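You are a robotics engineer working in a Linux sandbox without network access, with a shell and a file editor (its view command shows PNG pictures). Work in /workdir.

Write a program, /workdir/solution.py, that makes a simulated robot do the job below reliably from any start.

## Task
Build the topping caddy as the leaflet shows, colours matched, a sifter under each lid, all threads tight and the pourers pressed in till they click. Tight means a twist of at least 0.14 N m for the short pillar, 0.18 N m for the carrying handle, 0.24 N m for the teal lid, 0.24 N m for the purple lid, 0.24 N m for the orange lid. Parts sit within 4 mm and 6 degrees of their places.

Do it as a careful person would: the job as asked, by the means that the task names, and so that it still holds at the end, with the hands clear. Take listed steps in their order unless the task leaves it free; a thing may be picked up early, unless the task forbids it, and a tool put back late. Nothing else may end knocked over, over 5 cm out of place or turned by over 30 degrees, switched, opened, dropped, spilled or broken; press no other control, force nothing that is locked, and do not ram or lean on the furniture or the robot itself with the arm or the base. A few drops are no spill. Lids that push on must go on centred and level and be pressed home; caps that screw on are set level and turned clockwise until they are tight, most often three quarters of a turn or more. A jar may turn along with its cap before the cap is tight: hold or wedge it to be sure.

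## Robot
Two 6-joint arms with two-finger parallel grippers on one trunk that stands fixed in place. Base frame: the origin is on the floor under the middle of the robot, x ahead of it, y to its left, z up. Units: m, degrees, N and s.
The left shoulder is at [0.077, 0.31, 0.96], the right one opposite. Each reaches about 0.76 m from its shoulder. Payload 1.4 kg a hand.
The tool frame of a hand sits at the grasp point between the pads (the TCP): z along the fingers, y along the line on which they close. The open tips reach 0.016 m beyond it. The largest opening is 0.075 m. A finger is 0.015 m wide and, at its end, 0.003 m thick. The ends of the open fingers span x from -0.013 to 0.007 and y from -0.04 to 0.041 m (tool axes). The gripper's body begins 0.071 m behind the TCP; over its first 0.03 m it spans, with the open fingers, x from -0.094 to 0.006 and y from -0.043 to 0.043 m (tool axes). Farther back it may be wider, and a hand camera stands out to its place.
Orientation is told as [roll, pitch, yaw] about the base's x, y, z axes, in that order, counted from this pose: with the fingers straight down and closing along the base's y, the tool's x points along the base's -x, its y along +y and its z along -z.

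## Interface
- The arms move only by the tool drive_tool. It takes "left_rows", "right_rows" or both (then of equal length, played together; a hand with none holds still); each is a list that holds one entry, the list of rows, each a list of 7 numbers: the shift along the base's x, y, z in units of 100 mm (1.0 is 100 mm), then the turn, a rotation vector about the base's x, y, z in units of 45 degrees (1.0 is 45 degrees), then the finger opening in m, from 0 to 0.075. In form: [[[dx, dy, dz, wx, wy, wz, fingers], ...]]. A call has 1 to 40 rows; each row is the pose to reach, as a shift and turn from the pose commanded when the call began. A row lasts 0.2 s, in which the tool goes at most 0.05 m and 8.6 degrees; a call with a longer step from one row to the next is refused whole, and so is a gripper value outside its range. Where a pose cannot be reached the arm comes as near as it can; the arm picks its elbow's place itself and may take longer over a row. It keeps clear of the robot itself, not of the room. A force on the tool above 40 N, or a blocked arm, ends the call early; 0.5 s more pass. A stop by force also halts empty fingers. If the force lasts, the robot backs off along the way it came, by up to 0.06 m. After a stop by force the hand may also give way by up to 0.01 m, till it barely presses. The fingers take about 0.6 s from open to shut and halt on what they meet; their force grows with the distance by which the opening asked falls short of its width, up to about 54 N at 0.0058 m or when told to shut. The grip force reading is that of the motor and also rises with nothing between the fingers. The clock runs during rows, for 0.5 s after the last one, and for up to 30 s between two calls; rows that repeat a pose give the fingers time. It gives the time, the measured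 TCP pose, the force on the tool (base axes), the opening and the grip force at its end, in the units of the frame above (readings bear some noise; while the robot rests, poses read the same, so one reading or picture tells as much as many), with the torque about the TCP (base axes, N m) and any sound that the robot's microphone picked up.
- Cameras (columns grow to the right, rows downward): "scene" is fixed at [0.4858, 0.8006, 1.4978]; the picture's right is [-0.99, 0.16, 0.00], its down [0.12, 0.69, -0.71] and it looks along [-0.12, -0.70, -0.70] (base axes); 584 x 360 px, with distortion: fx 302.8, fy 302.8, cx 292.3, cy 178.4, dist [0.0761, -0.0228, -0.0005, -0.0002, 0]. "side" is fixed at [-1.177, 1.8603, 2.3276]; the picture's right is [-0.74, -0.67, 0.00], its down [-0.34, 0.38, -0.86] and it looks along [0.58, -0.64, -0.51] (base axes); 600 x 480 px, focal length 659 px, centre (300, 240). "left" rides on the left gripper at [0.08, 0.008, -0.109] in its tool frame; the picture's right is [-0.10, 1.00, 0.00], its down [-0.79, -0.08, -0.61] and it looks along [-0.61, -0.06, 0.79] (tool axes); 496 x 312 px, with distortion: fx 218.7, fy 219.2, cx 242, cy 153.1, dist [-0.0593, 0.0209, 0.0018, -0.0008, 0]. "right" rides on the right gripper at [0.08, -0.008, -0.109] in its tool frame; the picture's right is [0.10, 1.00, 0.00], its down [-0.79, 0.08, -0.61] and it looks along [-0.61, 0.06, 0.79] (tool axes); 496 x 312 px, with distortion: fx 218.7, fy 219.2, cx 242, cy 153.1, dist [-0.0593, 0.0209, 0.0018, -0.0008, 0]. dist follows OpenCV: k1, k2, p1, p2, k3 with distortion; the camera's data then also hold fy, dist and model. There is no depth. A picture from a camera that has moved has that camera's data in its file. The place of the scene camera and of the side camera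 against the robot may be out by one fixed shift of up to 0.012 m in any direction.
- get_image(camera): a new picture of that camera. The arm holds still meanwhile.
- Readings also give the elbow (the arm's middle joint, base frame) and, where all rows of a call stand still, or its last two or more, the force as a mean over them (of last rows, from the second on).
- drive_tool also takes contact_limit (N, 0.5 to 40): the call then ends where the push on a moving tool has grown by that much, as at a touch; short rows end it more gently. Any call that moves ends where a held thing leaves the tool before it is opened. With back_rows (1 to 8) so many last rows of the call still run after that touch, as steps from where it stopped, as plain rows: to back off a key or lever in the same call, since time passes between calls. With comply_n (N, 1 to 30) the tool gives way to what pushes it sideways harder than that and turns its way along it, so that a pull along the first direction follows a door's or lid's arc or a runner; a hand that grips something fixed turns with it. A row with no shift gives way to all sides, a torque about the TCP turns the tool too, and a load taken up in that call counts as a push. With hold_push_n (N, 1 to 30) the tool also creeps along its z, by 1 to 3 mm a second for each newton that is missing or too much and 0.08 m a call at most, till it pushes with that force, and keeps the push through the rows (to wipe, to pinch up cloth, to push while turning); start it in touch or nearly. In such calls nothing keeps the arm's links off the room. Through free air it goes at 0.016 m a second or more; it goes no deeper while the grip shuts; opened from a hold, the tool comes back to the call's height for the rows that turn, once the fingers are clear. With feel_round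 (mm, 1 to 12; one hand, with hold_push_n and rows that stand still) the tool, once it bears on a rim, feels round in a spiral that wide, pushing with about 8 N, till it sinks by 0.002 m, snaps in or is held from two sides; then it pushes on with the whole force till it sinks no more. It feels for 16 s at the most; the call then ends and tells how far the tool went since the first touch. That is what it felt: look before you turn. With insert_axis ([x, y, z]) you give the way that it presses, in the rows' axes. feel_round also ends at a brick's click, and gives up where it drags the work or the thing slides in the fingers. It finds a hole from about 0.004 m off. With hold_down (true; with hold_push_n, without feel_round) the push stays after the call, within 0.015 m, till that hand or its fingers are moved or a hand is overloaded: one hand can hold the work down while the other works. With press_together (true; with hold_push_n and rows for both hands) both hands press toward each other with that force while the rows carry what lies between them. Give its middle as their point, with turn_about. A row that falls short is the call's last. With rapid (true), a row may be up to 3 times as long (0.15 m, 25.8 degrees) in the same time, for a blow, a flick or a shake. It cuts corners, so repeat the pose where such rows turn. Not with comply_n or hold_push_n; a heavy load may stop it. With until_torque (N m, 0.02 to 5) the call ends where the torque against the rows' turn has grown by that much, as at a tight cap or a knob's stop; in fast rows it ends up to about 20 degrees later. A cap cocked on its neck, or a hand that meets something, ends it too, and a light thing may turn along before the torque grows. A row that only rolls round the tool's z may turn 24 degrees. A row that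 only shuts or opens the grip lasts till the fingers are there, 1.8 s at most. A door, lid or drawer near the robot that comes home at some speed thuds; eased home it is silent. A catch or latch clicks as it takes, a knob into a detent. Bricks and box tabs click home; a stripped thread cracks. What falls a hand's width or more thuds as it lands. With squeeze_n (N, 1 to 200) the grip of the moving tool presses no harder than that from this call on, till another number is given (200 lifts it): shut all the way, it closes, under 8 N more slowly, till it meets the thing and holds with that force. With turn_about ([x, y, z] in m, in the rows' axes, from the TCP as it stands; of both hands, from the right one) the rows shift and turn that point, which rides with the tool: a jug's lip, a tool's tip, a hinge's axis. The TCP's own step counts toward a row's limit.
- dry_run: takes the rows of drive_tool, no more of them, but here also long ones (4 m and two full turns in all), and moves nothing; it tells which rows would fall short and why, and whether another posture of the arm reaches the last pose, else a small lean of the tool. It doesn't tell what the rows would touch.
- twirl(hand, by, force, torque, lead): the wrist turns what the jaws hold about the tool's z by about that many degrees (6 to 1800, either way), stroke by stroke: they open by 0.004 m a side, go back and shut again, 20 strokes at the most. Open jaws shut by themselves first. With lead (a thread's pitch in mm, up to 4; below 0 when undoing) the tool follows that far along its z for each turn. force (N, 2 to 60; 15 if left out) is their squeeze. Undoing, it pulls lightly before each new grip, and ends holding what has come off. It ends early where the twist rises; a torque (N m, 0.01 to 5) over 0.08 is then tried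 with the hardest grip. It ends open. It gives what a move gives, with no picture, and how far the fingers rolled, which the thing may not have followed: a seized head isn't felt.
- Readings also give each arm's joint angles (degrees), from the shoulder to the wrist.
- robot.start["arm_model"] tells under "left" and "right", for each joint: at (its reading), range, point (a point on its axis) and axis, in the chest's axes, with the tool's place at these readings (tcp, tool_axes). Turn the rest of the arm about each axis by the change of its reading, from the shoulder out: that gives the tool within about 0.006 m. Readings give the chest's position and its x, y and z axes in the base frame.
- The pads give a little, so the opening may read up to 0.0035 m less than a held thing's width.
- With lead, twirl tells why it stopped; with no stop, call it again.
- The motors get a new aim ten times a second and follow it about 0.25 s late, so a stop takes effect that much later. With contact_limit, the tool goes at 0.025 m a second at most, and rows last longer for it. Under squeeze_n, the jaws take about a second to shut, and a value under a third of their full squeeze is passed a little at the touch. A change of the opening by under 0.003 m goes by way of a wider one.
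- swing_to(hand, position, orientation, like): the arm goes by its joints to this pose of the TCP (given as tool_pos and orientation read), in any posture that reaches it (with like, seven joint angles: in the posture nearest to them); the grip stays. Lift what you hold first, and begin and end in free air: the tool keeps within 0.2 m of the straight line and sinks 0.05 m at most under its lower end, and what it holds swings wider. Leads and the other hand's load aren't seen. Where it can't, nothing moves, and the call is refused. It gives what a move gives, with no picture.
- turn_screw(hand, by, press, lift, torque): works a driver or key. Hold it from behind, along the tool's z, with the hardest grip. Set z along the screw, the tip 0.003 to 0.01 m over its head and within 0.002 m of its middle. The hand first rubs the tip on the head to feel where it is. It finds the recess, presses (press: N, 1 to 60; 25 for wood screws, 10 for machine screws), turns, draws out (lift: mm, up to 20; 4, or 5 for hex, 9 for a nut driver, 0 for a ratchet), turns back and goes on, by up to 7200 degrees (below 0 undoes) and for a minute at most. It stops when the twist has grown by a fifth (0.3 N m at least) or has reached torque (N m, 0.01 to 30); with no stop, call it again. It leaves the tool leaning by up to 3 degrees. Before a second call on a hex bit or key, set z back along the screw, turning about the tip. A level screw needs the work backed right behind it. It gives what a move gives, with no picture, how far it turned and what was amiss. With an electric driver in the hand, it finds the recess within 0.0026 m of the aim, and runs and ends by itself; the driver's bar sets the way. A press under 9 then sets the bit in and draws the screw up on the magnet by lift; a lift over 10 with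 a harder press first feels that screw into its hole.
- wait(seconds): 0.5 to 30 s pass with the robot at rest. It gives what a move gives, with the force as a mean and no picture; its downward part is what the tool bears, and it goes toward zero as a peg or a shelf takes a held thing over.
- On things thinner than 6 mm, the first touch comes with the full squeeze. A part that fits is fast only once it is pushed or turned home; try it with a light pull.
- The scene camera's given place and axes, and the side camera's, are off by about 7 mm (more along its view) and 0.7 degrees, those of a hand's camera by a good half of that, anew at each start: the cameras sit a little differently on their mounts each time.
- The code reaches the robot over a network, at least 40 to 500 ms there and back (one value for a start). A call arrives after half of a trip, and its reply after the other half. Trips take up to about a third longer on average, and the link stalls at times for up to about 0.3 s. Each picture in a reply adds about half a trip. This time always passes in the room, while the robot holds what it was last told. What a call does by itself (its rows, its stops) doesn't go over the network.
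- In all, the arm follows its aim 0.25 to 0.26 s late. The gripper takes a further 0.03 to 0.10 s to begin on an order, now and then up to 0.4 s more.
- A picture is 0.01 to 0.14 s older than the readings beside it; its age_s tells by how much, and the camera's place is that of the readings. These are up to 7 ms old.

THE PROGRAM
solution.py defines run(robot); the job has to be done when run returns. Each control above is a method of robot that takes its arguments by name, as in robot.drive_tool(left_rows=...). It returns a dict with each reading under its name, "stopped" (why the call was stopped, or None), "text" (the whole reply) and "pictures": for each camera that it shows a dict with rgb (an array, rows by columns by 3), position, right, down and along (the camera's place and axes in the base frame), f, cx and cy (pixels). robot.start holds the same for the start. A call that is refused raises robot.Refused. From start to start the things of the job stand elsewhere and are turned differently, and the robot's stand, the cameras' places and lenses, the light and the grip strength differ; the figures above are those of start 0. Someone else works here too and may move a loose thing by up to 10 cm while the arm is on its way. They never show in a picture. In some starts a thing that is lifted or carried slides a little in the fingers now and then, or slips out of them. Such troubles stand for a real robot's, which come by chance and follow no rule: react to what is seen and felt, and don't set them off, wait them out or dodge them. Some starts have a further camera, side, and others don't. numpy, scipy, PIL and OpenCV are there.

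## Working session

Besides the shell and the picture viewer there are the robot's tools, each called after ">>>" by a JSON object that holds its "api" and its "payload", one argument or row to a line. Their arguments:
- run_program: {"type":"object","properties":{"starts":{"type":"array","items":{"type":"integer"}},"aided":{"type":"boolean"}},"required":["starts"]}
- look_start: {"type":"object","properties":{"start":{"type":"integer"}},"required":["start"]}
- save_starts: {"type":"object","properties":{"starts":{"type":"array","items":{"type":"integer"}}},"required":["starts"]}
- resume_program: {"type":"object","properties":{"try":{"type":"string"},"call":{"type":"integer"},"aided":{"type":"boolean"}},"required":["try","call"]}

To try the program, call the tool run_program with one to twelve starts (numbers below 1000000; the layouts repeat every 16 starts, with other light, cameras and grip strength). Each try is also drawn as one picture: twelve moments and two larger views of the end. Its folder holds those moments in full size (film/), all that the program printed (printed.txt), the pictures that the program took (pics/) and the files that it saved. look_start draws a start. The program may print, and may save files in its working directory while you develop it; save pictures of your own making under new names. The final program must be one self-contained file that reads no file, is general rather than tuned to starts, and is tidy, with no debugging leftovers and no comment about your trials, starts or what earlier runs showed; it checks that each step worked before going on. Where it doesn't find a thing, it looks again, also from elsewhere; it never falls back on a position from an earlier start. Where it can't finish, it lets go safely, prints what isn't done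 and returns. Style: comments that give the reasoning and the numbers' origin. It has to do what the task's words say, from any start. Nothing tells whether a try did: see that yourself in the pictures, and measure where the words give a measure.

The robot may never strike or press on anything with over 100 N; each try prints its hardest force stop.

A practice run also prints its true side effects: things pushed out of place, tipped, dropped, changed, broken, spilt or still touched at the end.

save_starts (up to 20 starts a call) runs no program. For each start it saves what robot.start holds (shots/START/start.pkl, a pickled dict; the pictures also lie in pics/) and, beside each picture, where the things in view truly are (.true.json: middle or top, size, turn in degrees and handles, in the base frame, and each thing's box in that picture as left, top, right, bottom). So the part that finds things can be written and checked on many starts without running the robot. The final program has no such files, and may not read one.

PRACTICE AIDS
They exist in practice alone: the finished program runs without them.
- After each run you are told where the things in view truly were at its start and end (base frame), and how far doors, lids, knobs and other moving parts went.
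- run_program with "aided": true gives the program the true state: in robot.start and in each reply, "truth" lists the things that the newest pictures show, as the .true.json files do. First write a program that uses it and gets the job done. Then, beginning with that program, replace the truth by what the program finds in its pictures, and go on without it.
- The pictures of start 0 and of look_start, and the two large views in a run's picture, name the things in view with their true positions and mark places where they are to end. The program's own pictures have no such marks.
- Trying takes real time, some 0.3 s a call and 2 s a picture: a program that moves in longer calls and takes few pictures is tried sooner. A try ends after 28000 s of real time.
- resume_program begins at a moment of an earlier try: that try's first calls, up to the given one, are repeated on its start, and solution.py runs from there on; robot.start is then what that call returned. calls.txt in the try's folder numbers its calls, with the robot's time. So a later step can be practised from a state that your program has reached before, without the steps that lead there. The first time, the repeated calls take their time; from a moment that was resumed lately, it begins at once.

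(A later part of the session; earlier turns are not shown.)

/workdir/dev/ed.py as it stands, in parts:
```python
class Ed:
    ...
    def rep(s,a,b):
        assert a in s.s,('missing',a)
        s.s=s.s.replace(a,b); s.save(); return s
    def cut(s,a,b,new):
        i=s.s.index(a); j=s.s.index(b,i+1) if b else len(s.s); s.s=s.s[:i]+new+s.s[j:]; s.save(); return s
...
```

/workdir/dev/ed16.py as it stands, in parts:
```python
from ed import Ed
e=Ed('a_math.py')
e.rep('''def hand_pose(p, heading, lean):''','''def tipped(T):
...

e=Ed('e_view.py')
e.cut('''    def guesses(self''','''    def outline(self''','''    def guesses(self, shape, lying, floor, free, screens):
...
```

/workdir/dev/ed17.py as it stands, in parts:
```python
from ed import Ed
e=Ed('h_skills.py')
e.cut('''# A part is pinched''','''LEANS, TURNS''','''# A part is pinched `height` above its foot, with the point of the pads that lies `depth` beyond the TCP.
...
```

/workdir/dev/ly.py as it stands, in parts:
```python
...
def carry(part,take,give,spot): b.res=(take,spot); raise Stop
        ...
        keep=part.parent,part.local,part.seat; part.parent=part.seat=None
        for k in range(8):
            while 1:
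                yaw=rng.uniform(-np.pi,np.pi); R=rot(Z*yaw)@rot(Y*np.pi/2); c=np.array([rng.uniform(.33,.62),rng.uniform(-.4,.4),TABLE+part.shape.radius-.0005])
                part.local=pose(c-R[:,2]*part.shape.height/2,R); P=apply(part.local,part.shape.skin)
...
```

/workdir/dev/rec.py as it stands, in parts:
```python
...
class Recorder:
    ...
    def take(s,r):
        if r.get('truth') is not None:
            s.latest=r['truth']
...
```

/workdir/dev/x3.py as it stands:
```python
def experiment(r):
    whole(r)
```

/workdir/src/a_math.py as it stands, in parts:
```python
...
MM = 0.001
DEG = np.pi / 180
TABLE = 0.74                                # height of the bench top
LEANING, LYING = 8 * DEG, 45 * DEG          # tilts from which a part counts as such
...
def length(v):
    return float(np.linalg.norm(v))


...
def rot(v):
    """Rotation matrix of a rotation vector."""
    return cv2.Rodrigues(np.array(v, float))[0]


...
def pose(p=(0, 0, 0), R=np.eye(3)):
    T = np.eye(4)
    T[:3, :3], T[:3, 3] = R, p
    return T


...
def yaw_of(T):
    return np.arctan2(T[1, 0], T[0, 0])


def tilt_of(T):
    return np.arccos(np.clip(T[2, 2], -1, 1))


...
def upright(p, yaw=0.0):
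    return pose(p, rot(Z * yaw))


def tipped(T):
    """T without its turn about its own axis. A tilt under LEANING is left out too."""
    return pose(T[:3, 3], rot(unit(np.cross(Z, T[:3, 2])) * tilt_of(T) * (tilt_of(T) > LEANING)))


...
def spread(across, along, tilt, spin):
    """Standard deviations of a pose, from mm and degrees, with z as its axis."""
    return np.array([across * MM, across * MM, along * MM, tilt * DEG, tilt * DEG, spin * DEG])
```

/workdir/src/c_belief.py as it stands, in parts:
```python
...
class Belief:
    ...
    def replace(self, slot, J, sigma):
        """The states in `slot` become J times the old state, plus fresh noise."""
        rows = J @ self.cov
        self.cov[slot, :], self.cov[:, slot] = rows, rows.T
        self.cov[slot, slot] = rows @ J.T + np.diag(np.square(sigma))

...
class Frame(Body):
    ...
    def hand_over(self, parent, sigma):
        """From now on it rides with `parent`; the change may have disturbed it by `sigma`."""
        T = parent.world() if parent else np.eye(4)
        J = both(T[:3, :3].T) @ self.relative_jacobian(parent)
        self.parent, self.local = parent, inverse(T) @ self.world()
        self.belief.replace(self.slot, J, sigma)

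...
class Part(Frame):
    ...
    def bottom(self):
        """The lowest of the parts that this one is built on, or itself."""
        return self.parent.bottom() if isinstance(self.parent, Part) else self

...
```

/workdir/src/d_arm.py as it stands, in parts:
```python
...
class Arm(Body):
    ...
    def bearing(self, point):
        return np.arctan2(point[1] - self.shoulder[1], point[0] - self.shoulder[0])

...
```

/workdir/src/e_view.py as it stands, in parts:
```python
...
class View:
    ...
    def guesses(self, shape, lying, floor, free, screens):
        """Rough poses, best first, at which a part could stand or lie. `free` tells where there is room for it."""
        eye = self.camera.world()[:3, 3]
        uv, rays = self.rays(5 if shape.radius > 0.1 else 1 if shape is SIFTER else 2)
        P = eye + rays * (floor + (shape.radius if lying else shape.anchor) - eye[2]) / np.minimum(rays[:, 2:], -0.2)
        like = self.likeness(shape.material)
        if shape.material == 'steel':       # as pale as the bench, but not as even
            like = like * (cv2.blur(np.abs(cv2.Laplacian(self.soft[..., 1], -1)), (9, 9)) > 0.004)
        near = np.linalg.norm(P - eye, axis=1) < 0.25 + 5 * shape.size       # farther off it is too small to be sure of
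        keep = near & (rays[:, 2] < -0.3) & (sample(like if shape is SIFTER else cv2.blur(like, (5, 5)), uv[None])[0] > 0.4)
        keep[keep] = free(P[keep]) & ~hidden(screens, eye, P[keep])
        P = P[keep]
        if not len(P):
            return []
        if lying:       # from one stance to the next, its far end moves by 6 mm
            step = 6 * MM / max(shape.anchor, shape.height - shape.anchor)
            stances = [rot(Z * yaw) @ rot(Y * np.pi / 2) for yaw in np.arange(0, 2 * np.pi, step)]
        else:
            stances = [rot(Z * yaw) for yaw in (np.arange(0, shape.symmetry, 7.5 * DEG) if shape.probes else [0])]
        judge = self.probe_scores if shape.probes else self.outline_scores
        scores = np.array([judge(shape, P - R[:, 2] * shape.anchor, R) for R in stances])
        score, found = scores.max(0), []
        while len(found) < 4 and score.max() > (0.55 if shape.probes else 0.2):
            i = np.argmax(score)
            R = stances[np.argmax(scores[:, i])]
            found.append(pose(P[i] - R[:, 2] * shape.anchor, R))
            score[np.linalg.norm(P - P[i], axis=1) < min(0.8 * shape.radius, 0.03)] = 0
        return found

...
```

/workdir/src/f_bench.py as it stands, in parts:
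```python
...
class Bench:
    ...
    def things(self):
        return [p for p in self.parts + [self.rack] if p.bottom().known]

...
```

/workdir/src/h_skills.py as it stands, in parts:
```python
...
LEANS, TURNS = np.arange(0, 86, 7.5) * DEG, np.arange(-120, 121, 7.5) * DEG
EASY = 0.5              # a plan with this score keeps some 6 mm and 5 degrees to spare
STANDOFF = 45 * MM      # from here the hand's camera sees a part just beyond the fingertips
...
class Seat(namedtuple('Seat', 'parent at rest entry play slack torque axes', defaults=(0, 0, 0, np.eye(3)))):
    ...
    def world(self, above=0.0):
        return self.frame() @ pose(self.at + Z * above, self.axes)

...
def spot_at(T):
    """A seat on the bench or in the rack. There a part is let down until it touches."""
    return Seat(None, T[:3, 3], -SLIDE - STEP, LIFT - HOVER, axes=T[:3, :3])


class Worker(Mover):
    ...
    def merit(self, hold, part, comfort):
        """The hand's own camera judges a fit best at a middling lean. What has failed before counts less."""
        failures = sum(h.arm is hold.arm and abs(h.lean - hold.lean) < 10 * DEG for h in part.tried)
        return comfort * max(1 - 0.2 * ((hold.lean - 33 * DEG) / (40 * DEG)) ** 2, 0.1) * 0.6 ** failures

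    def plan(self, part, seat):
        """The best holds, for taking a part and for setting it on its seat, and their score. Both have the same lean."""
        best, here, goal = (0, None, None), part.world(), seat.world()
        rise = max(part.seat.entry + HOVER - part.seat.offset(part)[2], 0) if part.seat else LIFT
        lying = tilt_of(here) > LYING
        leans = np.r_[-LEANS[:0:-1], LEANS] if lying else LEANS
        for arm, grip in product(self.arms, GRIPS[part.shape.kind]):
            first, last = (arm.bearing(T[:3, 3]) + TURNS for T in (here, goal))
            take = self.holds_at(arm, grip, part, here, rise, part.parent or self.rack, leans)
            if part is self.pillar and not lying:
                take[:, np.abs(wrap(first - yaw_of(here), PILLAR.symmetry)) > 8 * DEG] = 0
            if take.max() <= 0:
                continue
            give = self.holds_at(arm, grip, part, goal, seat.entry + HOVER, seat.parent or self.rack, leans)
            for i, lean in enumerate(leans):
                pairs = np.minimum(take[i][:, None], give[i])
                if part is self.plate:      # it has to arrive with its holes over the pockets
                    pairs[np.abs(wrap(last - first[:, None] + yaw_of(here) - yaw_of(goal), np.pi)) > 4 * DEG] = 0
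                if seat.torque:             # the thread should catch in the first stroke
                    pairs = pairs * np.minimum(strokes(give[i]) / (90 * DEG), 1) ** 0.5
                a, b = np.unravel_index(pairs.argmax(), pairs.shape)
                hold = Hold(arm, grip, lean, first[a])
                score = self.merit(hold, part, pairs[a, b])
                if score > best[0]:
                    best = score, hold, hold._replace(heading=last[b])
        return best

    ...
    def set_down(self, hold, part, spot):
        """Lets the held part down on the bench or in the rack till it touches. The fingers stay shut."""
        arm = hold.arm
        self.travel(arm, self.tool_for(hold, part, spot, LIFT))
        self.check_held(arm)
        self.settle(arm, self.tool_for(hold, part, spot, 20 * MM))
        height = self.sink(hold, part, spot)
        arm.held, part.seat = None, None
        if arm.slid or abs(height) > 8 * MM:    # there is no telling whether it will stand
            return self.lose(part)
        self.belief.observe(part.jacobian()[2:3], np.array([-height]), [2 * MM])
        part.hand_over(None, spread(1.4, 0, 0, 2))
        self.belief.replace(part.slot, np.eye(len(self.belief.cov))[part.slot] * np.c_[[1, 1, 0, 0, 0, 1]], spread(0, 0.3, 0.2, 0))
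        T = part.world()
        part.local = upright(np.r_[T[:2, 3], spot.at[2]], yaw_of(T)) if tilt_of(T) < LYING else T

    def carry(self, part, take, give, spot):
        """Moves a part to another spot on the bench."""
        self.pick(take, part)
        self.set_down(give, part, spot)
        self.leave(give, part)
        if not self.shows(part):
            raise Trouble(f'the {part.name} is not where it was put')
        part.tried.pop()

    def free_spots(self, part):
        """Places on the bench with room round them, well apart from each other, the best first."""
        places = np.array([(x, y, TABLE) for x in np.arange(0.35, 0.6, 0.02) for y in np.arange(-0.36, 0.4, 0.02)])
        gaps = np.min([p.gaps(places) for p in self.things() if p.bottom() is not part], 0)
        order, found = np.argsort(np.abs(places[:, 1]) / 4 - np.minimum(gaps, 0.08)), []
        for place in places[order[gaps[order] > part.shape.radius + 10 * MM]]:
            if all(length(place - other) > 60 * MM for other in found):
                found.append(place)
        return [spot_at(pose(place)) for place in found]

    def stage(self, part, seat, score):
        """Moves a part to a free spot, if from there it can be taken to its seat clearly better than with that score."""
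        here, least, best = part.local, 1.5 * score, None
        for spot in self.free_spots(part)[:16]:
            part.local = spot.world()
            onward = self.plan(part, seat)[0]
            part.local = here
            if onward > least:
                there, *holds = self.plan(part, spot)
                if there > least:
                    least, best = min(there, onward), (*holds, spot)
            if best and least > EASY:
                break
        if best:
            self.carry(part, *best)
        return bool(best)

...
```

```bash
cd /workdir/dev; cat > ed18.py <<'E'
from ed import Ed
e=Ed('a_math.py')
e.rep('''def tipped(T):''','''def on_its_side(yaw):
    """The axes of a part that lies with its top toward `yaw`."""
    return rot(Z * yaw) @ rot(Y * np.pi / 2)


def tipped(T):''')
e=Ed('e_view.py')
e.rep("[rot(Z * yaw) @ rot(Y * np.pi / 2) for yaw in","[on_its_side(yaw) for yaw in")
e=Ed('h_skills.py')
e.rep('''EASY = 0.5 ''','''SIDE_LEANS = np.arange(-105, 121, 7.5) * DEG    # from a lying part's axis; farther round, the hand would touch its foot
EASY = 0.5 ''')
e.rep('''        leans = np.r_[-LEANS[:0:-1], LEANS] if lying else LEANS
''','')
e.rep('''            first, last = (arm.bearing(T[:3, 3]) + TURNS for T in (here, goal))
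''','''            first, last = (arm.bearing(T[:3, 3]) + TURNS for T in (here, goal))
            leans = SIDE_LEANS if lying else LEANS
''')
e.rep('''            if take.max() <= 0:
                continue
''','''            leans, take = leans[take.max(1) > 0], take[take.max(1) > 0]
            if not len(leans):
                continue
''')
e.rep("(40 * DEG)) ** 2, 0.1) *","(40 * DEG)) ** 2, 0.3) *")
e.cut('''        part.hand_over(None, spread(1.4''','''    def carry(self''','''        if tilt_of(T := part.world()) > LYING:      # it may roll a little
            return part.hand_over(None, spread(4, 1.5, 3, 3))
        part.hand_over(None, spread(1.4, 0, 0, 2))
        self.belief.replace(part.slot, np.eye(len(self.belief.cov))[part.slot] * np.c_[[1, 1, 0, 0, 0, 1]], spread(0, 0.3, 0.2, 0))
        part.local = upright(np.r_[T[:2, 3], spot.at[2]], yaw_of(T))

''')
e.cut('''    def free_spots(self''','''            part.local = spot.world()''','''    def free_spots(self, part, R=np.eye(3)):
        """Places on the bench with room for a part that has the axes R, well apart from each other, the best first."""
        shape, half = part.shape, R[:, 2] * part.shape.height / 2
        middle = TABLE + (half[2] if R[2, 2] > 0.5 else shape.radius)
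        places = np.array([(x, y, middle) for x in np.arange(0.35, 0.6, 0.02) for y in np.arange(-0.36, 0.4, 0.02)])
        gaps = np.min([p.gaps(places + k * half) for p in self.things() if p.bottom() is not part for k in (-1, 0, 1)], 0)
        # The arms reach best near the middle of the bench's edge.
        order, found = np.argsort((np.abs(places[:, 1]) + places[:, 0]) / 4 - np.minimum(gaps, 0.08)), []
        for place in places[order[gaps[order] > shape.radius + 10 * MM]]:
            if all(length(place - other) > 60 * MM for other in found):
                found.append(place)
        return [spot_at(pose(place - half, R)) for place in found]

    def stage(self, part, seat, score):
        """Moves a part to a free spot, if from there it can be taken to its seat clearly better than with that score."""
        here, least, best, spots = part.local, 1.5 * score, None, self.free_spots(part)[:16]
        if tilt_of(here) > LYING:       # it may first have to be laid where, and how, a hand can stand it up
            spots += [spot for yaw in np.arange(0, 360, 45) * DEG for spot in self.free_spots(part, on_its_side(yaw))[:5]]
        for spot in spots:
''')
E
PYTHONPATH=. python3 ed18.py; sed -i "s/rng.uniform(.33,.62)/rng.uniform(.33,.56)/; s/range(8)/range(6)/" ly.py; (timeout 570 python3 ly.py 1 > /tmp/l1.txt 2>&1 &); timeout 570 python3 ly.py 2 > /tmp/l2.txt 2>&1; cat /tmp/l1.txt /tmp/l2.txt
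```

```text
pillar [ 0.4  -0.06] yaw 162: direct 0.00 stage right L-68 [ 0.37 -0.1 ] tilt 90 0.06 15s
pillar [ 0.36 -0.08] yaw -17: direct 0.31 right L60 no stage 14s
pillar [0.36 0.1 ] yaw 6: direct 0.00 stage left L75 [0.37 0.02] tilt 90 0.73 14s
pillar [0.33 0.12] yaw -81: direct 0.35 left L60 no stage 14s
pillar [ 0.36 -0.01] yaw 167: direct 0.00 stage left L-75 [ 0.35  -0.148] tilt 90 0.30 15s
pillar [ 0.42 -0.15] yaw -121: direct 0.00 stage right L-98 [ 0.37 -0.1 ] tilt 90 0.25 15s
handle [0.52 0.18] yaw 31: direct 0.00 stage left L105 [0.343 0.16 ] tilt 90 0.34 8s
handle [0.56 0.21] yaw -108: direct 0.54 left L90 0s
handle [0.37 0.14] yaw -168: direct 0.04 right L-68 stage right L-68 [ 0.35 -0.18] tilt 0 0.15 9s
handle [0.51 0.14] yaw 163: direct 0.09 left L-52 stage left L-82 [0.57  0.153] tilt 90 0.23 9s
handle [0.51 0.33] yaw 111: direct 0.00 stage left L-105 [0.51  0.153] tilt 90 0.01 8s
handle [0.54 0.13] yaw 113: direct 0.11 left L-52 stage left L-82 [0.57  0.153] tilt 90 0.29 9s
cruet [0.55 0.37] yaw -77: direct 0.73 left L75 0s
cruet [0.51 0.11] yaw -10: direct 0.00 stage left L112 [0.343 0.16 ] tilt 90 0.30 21s
cruet [0.55 0.21] yaw 77: direct 0.04 left L-75 stage left L98 [0.343 0.16 ] tilt 90 0.34 23s
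cruet [0.5  0.24] yaw 75: direct 0.79 left L68 0s
cruet [0.54 0.32] yaw 140: direct 0.11 left L-75 stage left L-98 [0.51  0.153] tilt 90 0.29 23s
cruet [0.41 0.17] yaw -47: direct 0.07 left L90 stage left L112 [0.51  0.288] tilt 90 0.26 25s
pourer [0.55 0.37] yaw -62: direct 0.55 left L90 0s
pourer [0.54 0.17] yaw 157: direct 0.01 left L-75 stage left L-82 [0.51 0.15] tilt 90 0.29 14s
pourer [0.54 0.2 ] yaw -146: direct 0.27 left L-68 no stage 14s
pourer [ 0.35 -0.34] yaw -117: direct 0.80 right L60 0s
pourer [0.54 0.11] yaw 132: direct 0.08 left L-60 no stage 15s
pourer [0.5  0.26] yaw 173: direct 0.11 left L-75 stage left L-90 [0.51 0.15] tilt 90 0.29 14s
shaker [0.54 0.35] yaw 130: direct 0.00 stage left L-90 [0.51  0.156] tilt 90 0.29 16s
shaker [0.45 0.28] yaw -143: direct 0.10 left L-45 stage left L-45 [0.35 0.18] tilt 0 0.29 16s
shaker [0.47 0.27] yaw -77: direct 0.81 left L68 0s
shaker [0.46 0.25] yaw -20: direct 0.00 stage left L82 [0.306 0.18 ] tilt 90 0.69 11s
shaker [0.51 0.4 ] yaw 5: direct 0.00 stage left L98 [0.306 0.18 ] tilt 90 0.48 15s
shaker [0.53 0.38] yaw 108: direct 0.80 left L60 0s
closed shaker [0.52 0.35] yaw 47: direct 0.00 stage left L98 [0.299 0.2  ] tilt 90 0.47 15s
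closed shaker [0.52 0.22] yaw -122: direct 0.00 stage left L98 [0.299 0.2  ] tilt 90 0.42 17s
closed shaker [0.4  0.37] yaw -92: direct 0.72 left L52 0s
closed shaker [0.4  0.18] yaw -50: direct 0.00 stage left L120 [0.299 0.2  ] tilt 90 0.04 17s
closed shaker [0.53 0.27] yaw -24: direct 0.00 stage left L105 [0.299 0.2  ] tilt 90 0.35 16s
closed shaker [0.43 0.18] yaw 156: direct 0.19 left L-38 stage left L-105 [0.35  0.189] tilt 90 0.29 18s
pillar [ 0.46 -0.28] yaw 57: direct 0.00 stage right L105 [ 0.35  -0.168] tilt 90 0.31 14s
pillar [0.53 0.22] yaw 4: direct 0.00 stage left L90 [ 0.37 -0.06] tilt 90 0.13 14s
pillar [ 0.35 -0.32] yaw 70: direct 0.00 stage right L75 [ 0.35  -0.168] tilt 90 0.62 14s
pillar [ 0.48 -0.07] yaw 126: direct 0.00 stage right L-75 [0.37 0.06] tilt 90 0.24 16s
pillar [ 0.45 -0.23] yaw -58: direct 0.00 stage right L98 [ 0.35  -0.168] tilt 90 0.42 14s
pillar [0.34 0.16] yaw -144: direct 0.36 left L60 no stage 15s
handle [0.54 0.27] yaw -16: direct 0.00 stage left L105 [0.403 0.2  ] tilt 90 0.18 7s
handle [ 0.42 -0.24] yaw 96: direct 0.12 right L90 no stage 9s
handle [0.54 0.23] yaw -73: direct 0.00 stage left L105 [0.403 0.2  ] tilt 90 0.34 8s
handle [0.53 0.24] yaw 145: direct 0.00 stage left L-98 [0.57  0.327] tilt 90 0.28 8s
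handle [ 0.4  -0.32] yaw 18: direct 0.53 right L90 0s
handle [0.49 0.19] yaw 166: direct 0.00 stage left L-98 [0.57  0.327] tilt 90 0.27 8s
cruet [ 0.44 -0.25] yaw -111: direct 0.15 right L-45 stage right L-68 [ 0.35  -0.427] tilt 90 0.29 20s
cruet [0.55 0.39] yaw 176: direct 0.25 left L-60 no stage 20s
cruet [0.54 0.34] yaw 37: direct 0.00 stage left L105 [0.343 0.18 ] tilt 90 0.25 21s
cruet [0.54 0.25] yaw 113: direct 0.27 left L-52 no stage 22s
cruet [0.53 0.34] yaw 89: direct 0.26 left L-68 no stage 23s
cruet [0.56 0.19] yaw -45: direct 0.00 stage left L105 [0.57  0.328] tilt 90 0.33 22s
pourer [ 0.46 -0.24] yaw -118: direct 0.14 right L-52 stage right L-75 [ 0.45 -0.21] tilt 90 0.29 13s
pourer [0.55 0.29] yaw 17: direct 0.08 left L90 stage left L98 [0.53 0.27] tilt 90 0.45 12s
pourer [0.4 0.4] yaw 8: direct 0.00 stage left L120 [0.5 0.2] tilt 90 0.06 12s
pourer [ 0.46 -0.24] yaw 179: direct 0.15 right L-45 stage right L-75 [ 0.45 -0.21] tilt 90 0.29 12s
pourer [0.41 0.2 ] yaw -161: direct 0.04 left L-60 no stage 13s
pourer [ 0.43 -0.28] yaw -101: direct 0.71 right L75 0s
shaker [0.52 0.26] yaw 91: direct 0.00 stage left L-90 [0.55  0.196] tilt 90 0.29 15s
shaker [0.47 0.27] yaw 6: direct 0.00 stage left L82 [0.55  0.196] tilt 90 0.52 12s
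shaker [0.54 0.32] yaw -174: direct 0.00 stage left L-90 [0.55  0.196] tilt 90 0.29 14s
shaker [0.49 0.21] yaw -164: direct 0.12 left L-52 stage left L-90 [0.55  0.196] tilt 90 0.29 15s
shaker [0.51 0.37] yaw 143: direct 0.00 no stage FAIL 14s
shaker [ 0.43 -0.28] yaw 63: direct 0.82 right L68 0s
closed shaker [0.35 0.35] yaw 70: direct 0.87 left L60 0s
closed shaker [0.49 0.22] yaw 91: direct 0.83 left L60 0s
closed shaker [0.44 0.25] yaw 131: direct 0.28 left L-45 no stage 17s
closed shaker [0.49 0.2 ] yaw -140: direct 0.00 stage left L-105 [0.35  0.229] tilt 90 0.22 19s
closed shaker [0.36 0.33] yaw -104: direct 0.75 left L68 0s
closed shaker [0.38 0.34] yaw -115: direct 0.28 left L-45 no stage 17s
```

```bash
cd /workdir; ls; wc -l src/*.py; ls dev; cat dev/mk.py; cat solution.py | head -30
```

```text
__pycache__
dev
mont.py
pics
runs
shots
solution.py
src
src_v1
src_v2
src_v3
src_v4
src_v5
start0
tr.py
v
   135 src/a_math.py
   311 src/b_shapes.py
   116 src/c_belief.py
   207 src/d_arm.py
   279 src/e_view.py
   224 src/f_bench.py
   265 src/g_motion.py
   547 src/h_skills.py
   361 src/i_job.py
  2445 total
__pycache__
an1.py
an2.py
an3.py
an4.py
c0.py
c1.py
c2.py
cal.py
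cal2.py
cal3.pkl
cal3.py
cal4.py
cal5.py
cal_006_start0.pkl
cal_006_start3.pkl
cal_006_start7.pkl
de.py
de2.py
ds.py
dv.py
dv_old.py
e1.py
ed.py
ed1.py
ed10.py
ed11.py
ed12.py
ed13.py
ed14.py
ed15.py
ed16.py
ed17.py
ed18.py
ed2.py
ed3.py
ed4.py
ed5.py
ed6.py
ed7.py
ed8.py
ed9.py
ex1.py
f1.py
f2.py
feas.py
feas2.py
g1.py
g2.pkl
g2.py
g3.py
g4.py
g5.py
g6.py
hue.py
hv.py
hx.py
k1.py
kin.py
lay.py
lay2.py
lib.py
lib0.py
ly.py
ly2.py
m.sh
mb.py
mk.py
mock.py
nw.py
nw2.py
ov
ov.py
ovs.py
p1.py
q0.py
q1.py
q2.py
q3.py
q4.py
rec.py
rp.py
scan.py
sl.py
sl2.py
sl3.py
sl4.py
sl5.py
sv.py
sv2.py
sv3.py
t1.py
t2.py
tt.py
two.py
v0.py
v2.py
virt.py
w1.py
w2.py
x1.py
x2.py
x3.py
x4.py
x5.py
# usage: mk.py experiment.py   -> solution.py runs dev/<experiment> on top of src
import sys
open('/workdir/solution.py','w').write(f'''import sys; sys.path.insert(0,'/workdir/dev')
import lib, rec, traceback
exec(compile(open('/workdir/dev/{sys.argv[1]}').read(),'{sys.argv[1]}','exec'),lib.__dict__)
def run(robot):
    r=rec.Recorder(robot)
    out=sys.stdout; sys.stdout=open('log.txt','w',buffering=1); end='ok'
    try: lib.experiment(r)
    except Exception as x: traceback.print_exc(file=sys.stdout); end=repr(x)[:150]
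    finally: r.save(); sys.stdout.close(); sys.stdout=out; print(end)
''')
import sys; sys.path.insert(0,'/workdir/dev')
import lib, rec, traceback
exec(compile(open('/workdir/dev/x3.py').read(),'x3.py','exec'),lib.__dict__)
def run(robot):
    r=rec.Recorder(robot)
    out=sys.stdout; sys.stdout=open('log.txt','w',buffering=1); end='ok'
    try: lib.experiment(r)
    except Exception as x: traceback.print_exc(file=sys.stdout); end=repr(x)[:150]
    finally: r.save(); sys.stdout.close(); sys.stdout=out; print(end)
```

```bash
cd /workdir; cat src/a_math.py src/b_shapes.py
```

```text
"""Builds the topping caddy with two soft arms and their hand cameras."""
from collections import Counter, namedtuple
from contextlib import suppress
from itertools import product

import cv2
import numpy as np
from scipy.sparse.csgraph import dijkstra
from scipy.spatial import ConvexHull

MM = 0.001
DEG = np.pi / 180
TABLE = 0.74                                # height of the bench top
LEANING, LYING = 8 * DEG, 45 * DEG          # tilts from which a part counts as such
X, Y, Z = np.eye(3)
FINGERS_DOWN = np.diag([-1.0, 1.0, -1.0])   # tool axes at orientation [0, 0, 0]


# ------------------------------------------------------------------ geometry

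def length(v):
    return float(np.linalg.norm(v))


def unit(v):
    return v / (np.linalg.norm(v, axis=-1, keepdims=True) + 1e-12)


def skew(v):
    return np.array([[0, -v[2], v[1]], [v[2], 0, -v[0]], [-v[1], v[0], 0]])


def rot(v):
    """Rotation matrix of a rotation vector."""
    return cv2.Rodrigues(np.array(v, float))[0]


def rotvec(R):
    v = np.array([R[2, 1] - R[1, 2], R[0, 2] - R[2, 0], R[1, 0] - R[0, 1]]) / 2
    sine, cosine = length(v), (np.trace(R) - 1) / 2
    if sine < 1e-6:
        return v if cosine > 0 else cv2.Rodrigues(np.array(R))[0].ravel()
    return v * np.arctan2(sine, cosine) / sine


def squared_up(axes):
    """The rotation matrix nearest to three rounded axes."""
    u, _, vt = np.linalg.svd(np.array(axes, float).T)
    return u @ vt


def pose(p=(0, 0, 0), R=np.eye(3)):
    T = np.eye(4)
    T[:3, :3], T[:3, 3] = R, p
    return T


def inverse(T):
    return pose(-T[:3, :3].T @ T[:3, 3], T[:3, :3].T)


def apply(T, points):
    return points @ T[:3, :3].T + T[:3, 3]


def nudged(T, d):
    """T shifted by d[:3] and turned about its own origin by d[3:], in its parent's axes."""
    return pose(T[:3, 3] + d[:3], rot(d[3:6]) @ T[:3, :3])


def shifted(T, v):
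    return pose(T[:3, 3] + v, T[:3, :3])


def turned(T, point, w):
    """T turned by the rotation vector w about a point."""
    R = rot(w)
    return pose(point + R @ (T[:3, 3] - point), R @ T[:3, :3])


def difference(A, B):
    """The nudge that takes B to A."""
    return np.concatenate([A[:3, 3] - B[:3, 3], rotvec(A[:3, :3] @ B[:3, :3].T)])


def lever(arm):
    """Carries a nudge over to a point that lies `arm` away on the same body."""
    M = np.eye(6)
    M[:3, 3:] = -skew(arm)
    return M


def both(R):
    return np.kron(np.eye(2), R)


def yaw_of(T):
    return np.arctan2(T[1, 0], T[0, 0])


def tilt_of(T):
    return np.arccos(np.clip(T[2, 2], -1, 1))


def wrap(angle, period=2 * np.pi):
    return (angle + period / 2) % period - period / 2


def upright(p, yaw=0.0):
    return pose(p, rot(Z * yaw))


def on_its_side(yaw):
    """The axes of a part that lies with its top toward `yaw`."""
    return rot(Z * yaw) @ rot(Y * np.pi / 2)


def tipped(T):
    """T without its turn about its own axis. A tilt under LEANING is left out too."""
    return pose(T[:3, 3], rot(unit(np.cross(Z, T[:3, 2])) * tilt_of(T) * (tilt_of(T) > LEANING)))


def hand_pose(p, heading, lean):
    """Tool pose with a level closing line, the fingers leaning from straight down toward `heading`."""
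    return pose(p, rot(Z * heading) @ rot(-Y * lean) @ FINGERS_DOWN)


def heading_of(T):
    return np.arctan2(-T[0, 1], T[1, 1])


def spread(across, along, tilt, spin):
    """Standard deviations of a pose, from mm and degrees, with z as its axis."""
    return np.array([across * MM, across * MM, along * MM, tilt * DEG, tilt * DEG, spin * DEG])


# -------------------------------------------------------------------- shapes
# A solid answers two questions in its own frame: how far points are from it, and whether it
# lies between an eye and those points. It also lists the edges that an eye sees of it, each
# as (points, tangents, outward directions, material on the inner side).

EDGE_STEP = 2.0 * MM    # about 3 pixels at grasping distance, so that samples are independent


def circle(centre, radius):
    a = np.linspace(0, 2 * np.pi, max(8, int(2 * np.pi * radius / EDGE_STEP)), endpoint=False)
    out = np.stack([np.cos(a), np.sin(a), 0 * a], 1)
    return centre + radius * out, np.stack([-out[:, 1], out[:, 0], 0 * a], 1), out


def line(a, b, outward, step=EDGE_STEP):
    n = max(1, round(length(b - a) / step))
    t = (np.arange(n)[:, None] + 0.5) / n
    return a + t * (b - a), np.tile(unit(b - a), (n, 1)), np.tile(outward, (n, 1))


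class Lathe:
    """A solid of revolution: (radius, height, material up to the next point) in mm, bottom to top."""

    def __init__(self, *profile):
        self.rz = np.array([p[:2] for p in profile], float) * MM
        self.material = [p[2] if len(p) > 2 else None for p in profile]
        step = unit(np.diff(self.rz, axis=0))
        self.normal = np.stack([step[:, 1], -step[:, 0]], 1)
        rising = step[:, 1] > 0.01
        self.r0, self.z0 = self.rz[:-1][rising].T
        self.r1, self.z1 = self.rz[1:][rising].T

    def distance(self, P):
        r, z = np.hypot(P[:, :1], P[:, 1:2]), P[:, 2:]
        slope = (self.r1 - self.r0) / (self.z1 - self.z0)
        side = (r - self.r0 - slope * (np.clip(z, self.z0, self.z1) - self.z0)) / np.hypot(1, slope)
        end = np.maximum(self.z0 - z, z - self.z1)
        return np.where((side > 0) & (end > 0), np.hypot(side, end), np.maximum(side, end)).min(1)

    def hides(self, eye, P, grow):
        d = P - eye
        dz = np.where(np.abs(d[:, 2:]) < 1e-6, 1e-6, d[:, 2:])
        ta, tb = (self.z0 - grow - eye[2]) / dz, (self.z1 + grow - eye[2]) / dz
        lo, hi = np.maximum(np.minimum(ta, tb), 0), np.minimum(np.maximum(ta, tb), 1)
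        slope = (self.r1 - self.r0) / (self.z1 - self.z0)
        r, dr = self.r0 + grow + slope * (eye[2] - self.z0), slope * dz
        # Along a ray, (distance from the axis)^2 - (the cone's radius)^2 is a parabola.
        a = (d[:, :2] ** 2).sum(1, keepdims=True) - dr ** 2
        b = d[:, :2] @ eye[:2, None] - r * dr
        c = eye[:2] @ eye[:2] - r ** 2
        least = np.min([a * t * t + 2 * b * t + c for t in (lo, hi, np.clip(-b / (a + 1e-12), lo, hi))], 0)
        return ((lo < hi) & (least < 0) & (self.z1 - self.z0 > -2 * grow)).any(1)

    def edges(self, eye):
        far, bearing = np.hypot(eye[0], eye[1]), np.arctan2(eye[1], eye[0])
        for i, (nr, nz) in enumerate(self.normal):
            (r, z), (r1, z1), material = self.rz[i], self.rz[i + 1], self.material[i]
            grazing = (nr * r - nz * (eye[2] - z)) / (nr * far + 1e-12)
            if material and nr > 0 and abs(grazing) < 1:
                for a in bearing + np.arccos(grazing) * np.array([-1, 1]):
                    out = np.array([np.cos(a), np.sin(a), 0])
                    yield *line(r * out + z * Z, r1 * out + z1 * Z, nr * out + nz * Z), material
            mr, mz = self.normal[i - 1]
            if i and material and self.material[i - 1] and mr * nz - mz * nr > 0:
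                P, T, out = circle(z * Z, r)
                below, above = mr * out + mz * Z, nr * out + nz * Z
                keep = (((eye - P) * below).sum(1) > 0) != (((eye - P) * above).sum(1) > 0)
                yield P[keep], T[keep], (below + above)[keep], material


class Prism:
    """An upright convex prism (corners counter-clockwise, mm), perhaps with round holes."""

    def __init__(self, corners, z0, z1, material, holes=(), bore=0.0, floor=None):
        self.corners = np.c_[np.array(corners) * MM, np.zeros(len(corners))]
        self.next = np.roll(self.corners, -1, 0)
        self.normal = np.cross(unit(self.next - self.corners), Z)
        self.offset = (self.normal * self.corners).sum(1)
        self.z0, self.z1, self.material = z0 * MM, z1 * MM, material
        self.holes, self.bore = np.array(holes).reshape(-1, 2), bore * MM
        self.floor = -1.0 if floor is None else floor * MM

    def outside(self, P):
        """Distance from the prism's outline, seen from above."""
        d = (P @ self.normal.T - self.offset).max(1)
        if self.bore:
            inside = self.bore - np.linalg.norm(P[:, None, :2] - self.holes, axis=2).min(1)
            d = np.maximum(d, np.minimum(inside, P[:, 2] - self.floor))
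        return d

    def distance(self, P):
        return np.maximum(self.outside(P), np.maximum(self.z0 - P[:, 2], P[:, 2] - self.z1))

    def hides(self, eye, P, grow):
        hidden = np.zeros(len(P), bool)
        for z in np.linspace(self.z0 - grow, self.z1 + grow, 4):
            t = (z - eye[2]) / (P[:, 2] - eye[2] + 1e-9)
            hidden |= (t > 0) & (t < 1) & (self.outside(eye + t[:, None] * (P - eye)) < grow)
        return hidden

    def edges(self, eye):
        front = self.normal @ eye > self.offset
        step = EDGE_STEP * (2 if self.bore else 1)
        for i, (a, b, n) in enumerate(zip(self.corners, self.next, self.normal)):
            if front[i] != front[i - 1]:
                yield *line(a + self.z0 * Z, a + self.z1 * Z, n + self.normal[i - 1]), self.material
            for z, up in ((self.z0, -1), (self.z1, 1)):
                # A block with blind pockets stands on the bench; shadow blurs its lower edges.
                if front[i] != (up * (eye[2] - z) > 0) and (up > 0 or self.floor < 0):
                    yield *line(a + z * Z, b + z * Z, n + up * Z, step), self.material
        for hole in self.holes:
            for z, up in ((self.z0, -1), (self.z1, 1)):
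                P, T, out = circle(np.r_[hole, z], self.bore)
                if self.floor < 0:
                    keep = (((P - eye) * out).sum(1) > 0) != (up * (eye[2] - z) > 0)
                    yield P[keep], T[keep], (up * Z - out)[keep], self.material
                elif up > 0:        # a pocket's wall is darker than the top, so the whole rim shows
                    yield P, T, -out, 'rim'


class Mark:
    """A flat round patch of colour (mm) that faces up."""

    def __init__(self, centre, radius, material):
        self.ring, self.material = circle(np.array(centre) * MM, radius * MM), material

    def distance(self, P):
        return np.ones(len(P))

    def hides(self, eye, P, grow):
        return np.zeros(len(P), bool)

    def edges(self, eye):
        up = eye - self.ring[0][0]
        if up[2] > 0.25 * length(up):       # at a flatter angle it melts into its surroundings
            yield *self.ring, self.material


class Dots(Mark):
    """Small dark holes in a flat top (mm). Each is sampled at its middle, across four directions."""

    def __init__(self, centres):
        a = np.tile(np.arange(4) * 45 * DEG, len(centres))[:, None]
        # The long tangents keep these samples from being thinned out.
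        self.ring = np.repeat(centres, 4, 0) * MM, 20 * (np.cos(a) * Y - np.sin(a) * X), np.cos(a) * X + np.sin(a) * Y + 9 * Z
        self.material = 'hole'


def skin(solid, low, high, step, seeds=np.zeros((0, 3))):
    """Points on a solid's surface, about `step` apart, for collision checks."""
    fine = step / 4
    grid = np.stack(np.meshgrid(*[np.linspace(a, b, int((b - a) / fine) + 2) for a, b in zip(low, high)]), -1).reshape(-1, 3)
    depth = solid.distance(grid)
    on = (depth < 1e-4) & (depth > -fine)
    # Of the points in each cell, the one farthest from the middle is kept: it marks an edge if there is one.
    points = grid[on][np.argsort(-np.linalg.norm((grid[on] - (low + high) / 2) / (high - low), axis=1))]
    return np.vstack([seeds, points[np.unique(np.round(points / step), axis=0, return_index=True)[1]]])


class Hull:
    """The convex hull of some points (mm)."""

    def __init__(self, corners, step=12):
        self.corners = np.array(corners, float) * MM
        hull = ConvexHull(self.corners)
        planes = np.unique(hull.equations.round(7), axis=0)
        self.normal, self.offset = planes[:, :3], -planes[:, 3]
        self.centre = self.corners.mean(0)
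        self.size = np.linalg.norm(self.corners - self.centre, axis=1).max()
        self.skin = skin(self, self.corners.min(0), self.corners.max(0), step * MM, self.corners)

    def distance(self, P):
        return (P @ self.normal.T - self.offset).max(1)

    def hides(self, eye, P, grow):
        room, rate = self.offset + grow - self.normal @ eye, (P - eye) @ self.normal.T
        t = room / np.where(np.abs(rate) < 1e-9, 1e-9, rate)
        return np.where(rate < 0, t, 0).max(1).clip(0) < np.where(rate >= 0, t, 1).min(1).clip(None, 1)


def box(xs, ys, zs, step=14):
    return Hull([(x, y, z) for x in xs for y in ys for z in zs], step)


# The share of an outline that has to agree for a part to count as found. Plain outlines agree more easily.
SURE = {'lid': 0.85, 'sifter': 0.88, 'pillar': 0.72}


class Shape:
    """A part's solids. Its main material shows at the height `anchor`. One that is not round may have probes:
    (point, material, whether that material shows there)."""

    def __init__(self, kind, radius, height, material, anchor, solids, symmetry=None, probes=()):
        self.kind, self.material, self.solids, self.probes = kind, material, solids, probes
        self.radius, self.height, self.anchor = radius * MM, height * MM, anchor * MM
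        self.sure = SURE.get(kind, 0.7)
        self.symmetry = symmetry and symmetry * DEG     # None: the same all round
        self.centre, self.size = Z * self.height / 2, np.hypot(self.radius, self.height / 2)
        reach = self.radius * (X + Y)
        self.skin = skin(self, -reach, reach + Z * self.height, np.clip(self.radius / 3, 6 * MM, 16 * MM))

    def distance(self, P):
        return np.min([s.distance(P) for s in self.solids], 0)

    def footprint(self, P):
        """How far points are from the shape as seen from above, holes left out."""
        if self.symmetry and self.radius > 0.05:
            return np.linalg.norm(np.maximum(np.abs(P[:, :2]) - np.abs(self.skin[:, :2]).max(0), 0), axis=1)
        return np.hypot(P[:, 0], P[:, 1]) - self.radius

    def hides(self, eye, P, grow):
        return np.any([s.hides(eye, P, grow) for s in self.solids], 0)

    def edges(self, eye):
        P, T, out, material = join([e for s in self.solids for e in s.edges(eye)])
        keep = ~self.hides(eye, P + 0.5 * MM * unit(out), -0.3 * MM)
        return P[keep], T[keep], out[keep], material[keep]


def join(edges):
    return (*(np.vstack([e[i] for e in edges]) for i in range(3)),
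            np.concatenate([np.full(len(e[0]), MATERIALS.index(e[3])) for e in edges]))


# Sizes in mm, measured by fitting these models to close-up pictures of the parts.
OILS, SPICES = ('yellow', 'red', 'green'), ('orange', 'purple', 'teal')
MATERIALS = (*OILS, *SPICES, 'wood', 'rim', 'black', 'steel', 'hole', 'dull')
# The base's x runs along the two rows and its y from the shakers' row to the cruets' row.
POCKETS = {'green': (-78, 52), 'red': (0, 52), 'yellow': (78, 52),
           'teal': (-78, -52), 'purple': (0, -52), 'orange': (78, -52)}
BOARD = np.array([(116, 88), (-116, 88), (-116, -88), (116, -88)])
HOLES = np.array(list(POCKETS.values())) * MM
BASE_TOP, POCKET_FLOOR, STUD_TOP = 23, 11, 34

BASE = Shape('base', 146, STUD_TOP, 'wood', BASE_TOP, [
    Prism(BOARD * 0.998, 0, BASE_TOP, 'wood', HOLES, 24.9, POCKET_FLOOR),
    Lathe((3, BASE_TOP), (3, STUD_TOP)),
    *[Mark((*xy, 11.4), 17.9, colour) for colour, xy in POCKETS.items()]], 360,
    [(np.r_[xy, 11.4] * MM, colour, 1) for colour, xy in POCKETS.items()]
    + [(np.array([x, y, BASE_TOP]) * MM, 'wood', 1) for x in (-39, 39) for y in (-60, 60)])
PLATE = Shape('plate', 146, 22, 'black', 4, [
    Prism(BOARD, 0, 4, 'black', HOLES, 25.5),
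    Lathe((15, 4), (15, 22))], 180,
    [(np.r_[hole, 0], 'black', 0) for hole in HOLES]
    + [(np.array([x, y, 4]) * MM, 'black', 1) for x, y in ((-39, 60), (39, 60), (-39, -60), (39, -60), (-100, 0), (100, 0))])
# A hand that heads along the pillar's x closes on it to 22 mm and holds it firmly; in between, to 25 mm.
PILLAR = Shape('pillar', 13, 57, 'steel', 18, [
    Prism([(12.8 * np.cos(a), 12.8 * np.sin(a)) for a in np.arange(30, 360, 60) * DEG], 0, 26, 'steel'),
    Lathe((2.9, 26, 'steel'), (2.9, 56, 'steel'), (2, 57, 'steel'), (0, 57))], 60)
HANDLE = Shape('handle', 16, 134, 'wood', 118, [
    Lathe((0, 0, 'steel'), (12, 0, 'steel'), (12, 14), (10.3, 14, 'wood'), (8.7, 95, 'wood'), (15.7, 108.5, 'wood'), (15.7, 126, 'wood'),
          (7.6, 133.4, 'wood'), (0, 133.4))])
SIFTER_DOTS = np.array([(0, 0, 18)] + [(9.5 * np.cos(a * DEG), 9.5 * np.sin(a * DEG), 18) for a in (0, 60, 120, 180, 300)])
SIFTER = Shape('sifter', 21, 18, 'hole', 18, [
    Lathe((0, 0, 'dull'), (17.5, 0, 'dull'), (17.5, 8, 'steel'), (21, 8, 'steel'), (21, 16.7, 'steel'), (20, 18, 'steel'), (0, 18)),
    Dots(SIFTER_DOTS)], 360, [(dot * MM, 'hole', 1) for dot in SIFTER_DOTS])


def cruet_shape(c):     # the label, from 55 to 80 mm, has no contrast against the bench
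    return Shape('cruet', 23.5, 135, c, 110, [
        Lathe((0, 0, c), (21.4, 0, c), (22.4, 1, c), (22.8, 55), (23, 80, c), (23, 93, c), (19.5, 102, c),
              (11.6, 114.5, c), (11.6, 133.5, c), (11, 134.3, c), (0, 134.3))])


def pourer_shape(c):
    return Shape('pourer', 13, 60, c, 17, [
        Lathe((0, 0, 'dull'), (8, 0, 'dull'), (8, 14, c), (12.6, 14, c), (12.6, 27, c), (7, 27), (4.5, 33, 'steel'), (2.7, 59),
              (0, 59))])


def shaker_shape(c):
    return Shape('shaker', 23.5, 88, c, 84, [
        Lathe((0, 0, c), (21.6, 0, c), (22.6, 1, c), (22.8, 42), (23, 66, c), (23, 76, c), (21.7, 77.5, c),
              (21.6, 86.5, c), (21, 87.4, c), (0, 87.4))])


def closed_shaker_shape(c):
    return Shape('closed shaker', 26, 102, c, 92, [
        Lathe((0, 0, c), (21.6, 0, c), (22.6, 1, c), (22.8, 42), (23, 66, c), (23, 80, c), (25.7, 80, c), (25.9, 101, c),
              (25.4, 102, c), (0, 102))])


def lid_shape(c):
    return Shape('lid', 26, 22, c, 12, [Lathe((0, 0, c), (25.7, 0, c), (25.9, 21, c), (25.4, 22, c), (0, 22))])


# The gripper in its tool frame, measured in pictures taken by the other hand. A finger is told
# by its sections (z, x from, x to, y from, y to), with y counted outward from its pad.
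FINGER = [(16, -6, 7, 0, 2.5), (-6, -24, 7.5, 0.5, 9), (-33, -46, 8, 2, 19), (-50, -93, 8, 3, 29), (-66, -93, 8, 3, 29)]
FINGER_HULLS = [Hull([(x, y, z) for z, x0, x1, y0, y1 in pair for x in (x0, x1) for y in (y0, y1)], step)
                for *pair, step in zip(FINGER, FINGER[1:], (6, 9, 12, 14))]
PALM_HULLS = [box((-94, 6), (-50, 50), (-86, -58)), box((-94, -14), (-30, 30), (-190, -86))]
CAMERA_HULLS = [box((66, 104), (-22, 22), (-136, -98)), box((0, 70), (-10, 10), (-130, -114))]     # and its stalk
# A finger's outline as its own camera sees it: up the slanted edge, round the tip, down the back.
FINGER_OUTLINE = np.array([(-41.2, 1.7, -25.5), (-7.8, -0.3, 10.6), (2.85, -0.05, 15.75), (7.5, 1.85, 16.8),
                           (6.9, 7.6, -12.1), (7.2, 14.7, -29.8)]) * MM
FINGER_OUTWARD = np.array([(-1, -1, 0), (0, -1, 1), (1, 0, 1), (1, 1, 0), (1, 1, 0.0)])


def finger_edges(width):
    corners = FINGER_OUTLINE + Y * width / 2
    return join([(*line(a * mirror, b * mirror, out * mirror), 'black') for mirror in (1, X - Y + Z)
                 for a, b, out in zip(corners, corners[1:], FINGER_OUTWARD)])


def hand_solids(side, width):
    """The gripper as (solid, its pose in the tool frame)."""
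    fingers = [pose(Y * s * width / 2, np.diag([1.0, s, 1])) for s in (1, -1)]
    return ([(hull, T) for T in fingers for hull in FINGER_HULLS] + [(hull, pose()) for hull in PALM_HULLS]
            + [(hull, pose(Y * (0.008 if side == 'left' else -0.008))) for hull in CAMERA_HULLS])
```

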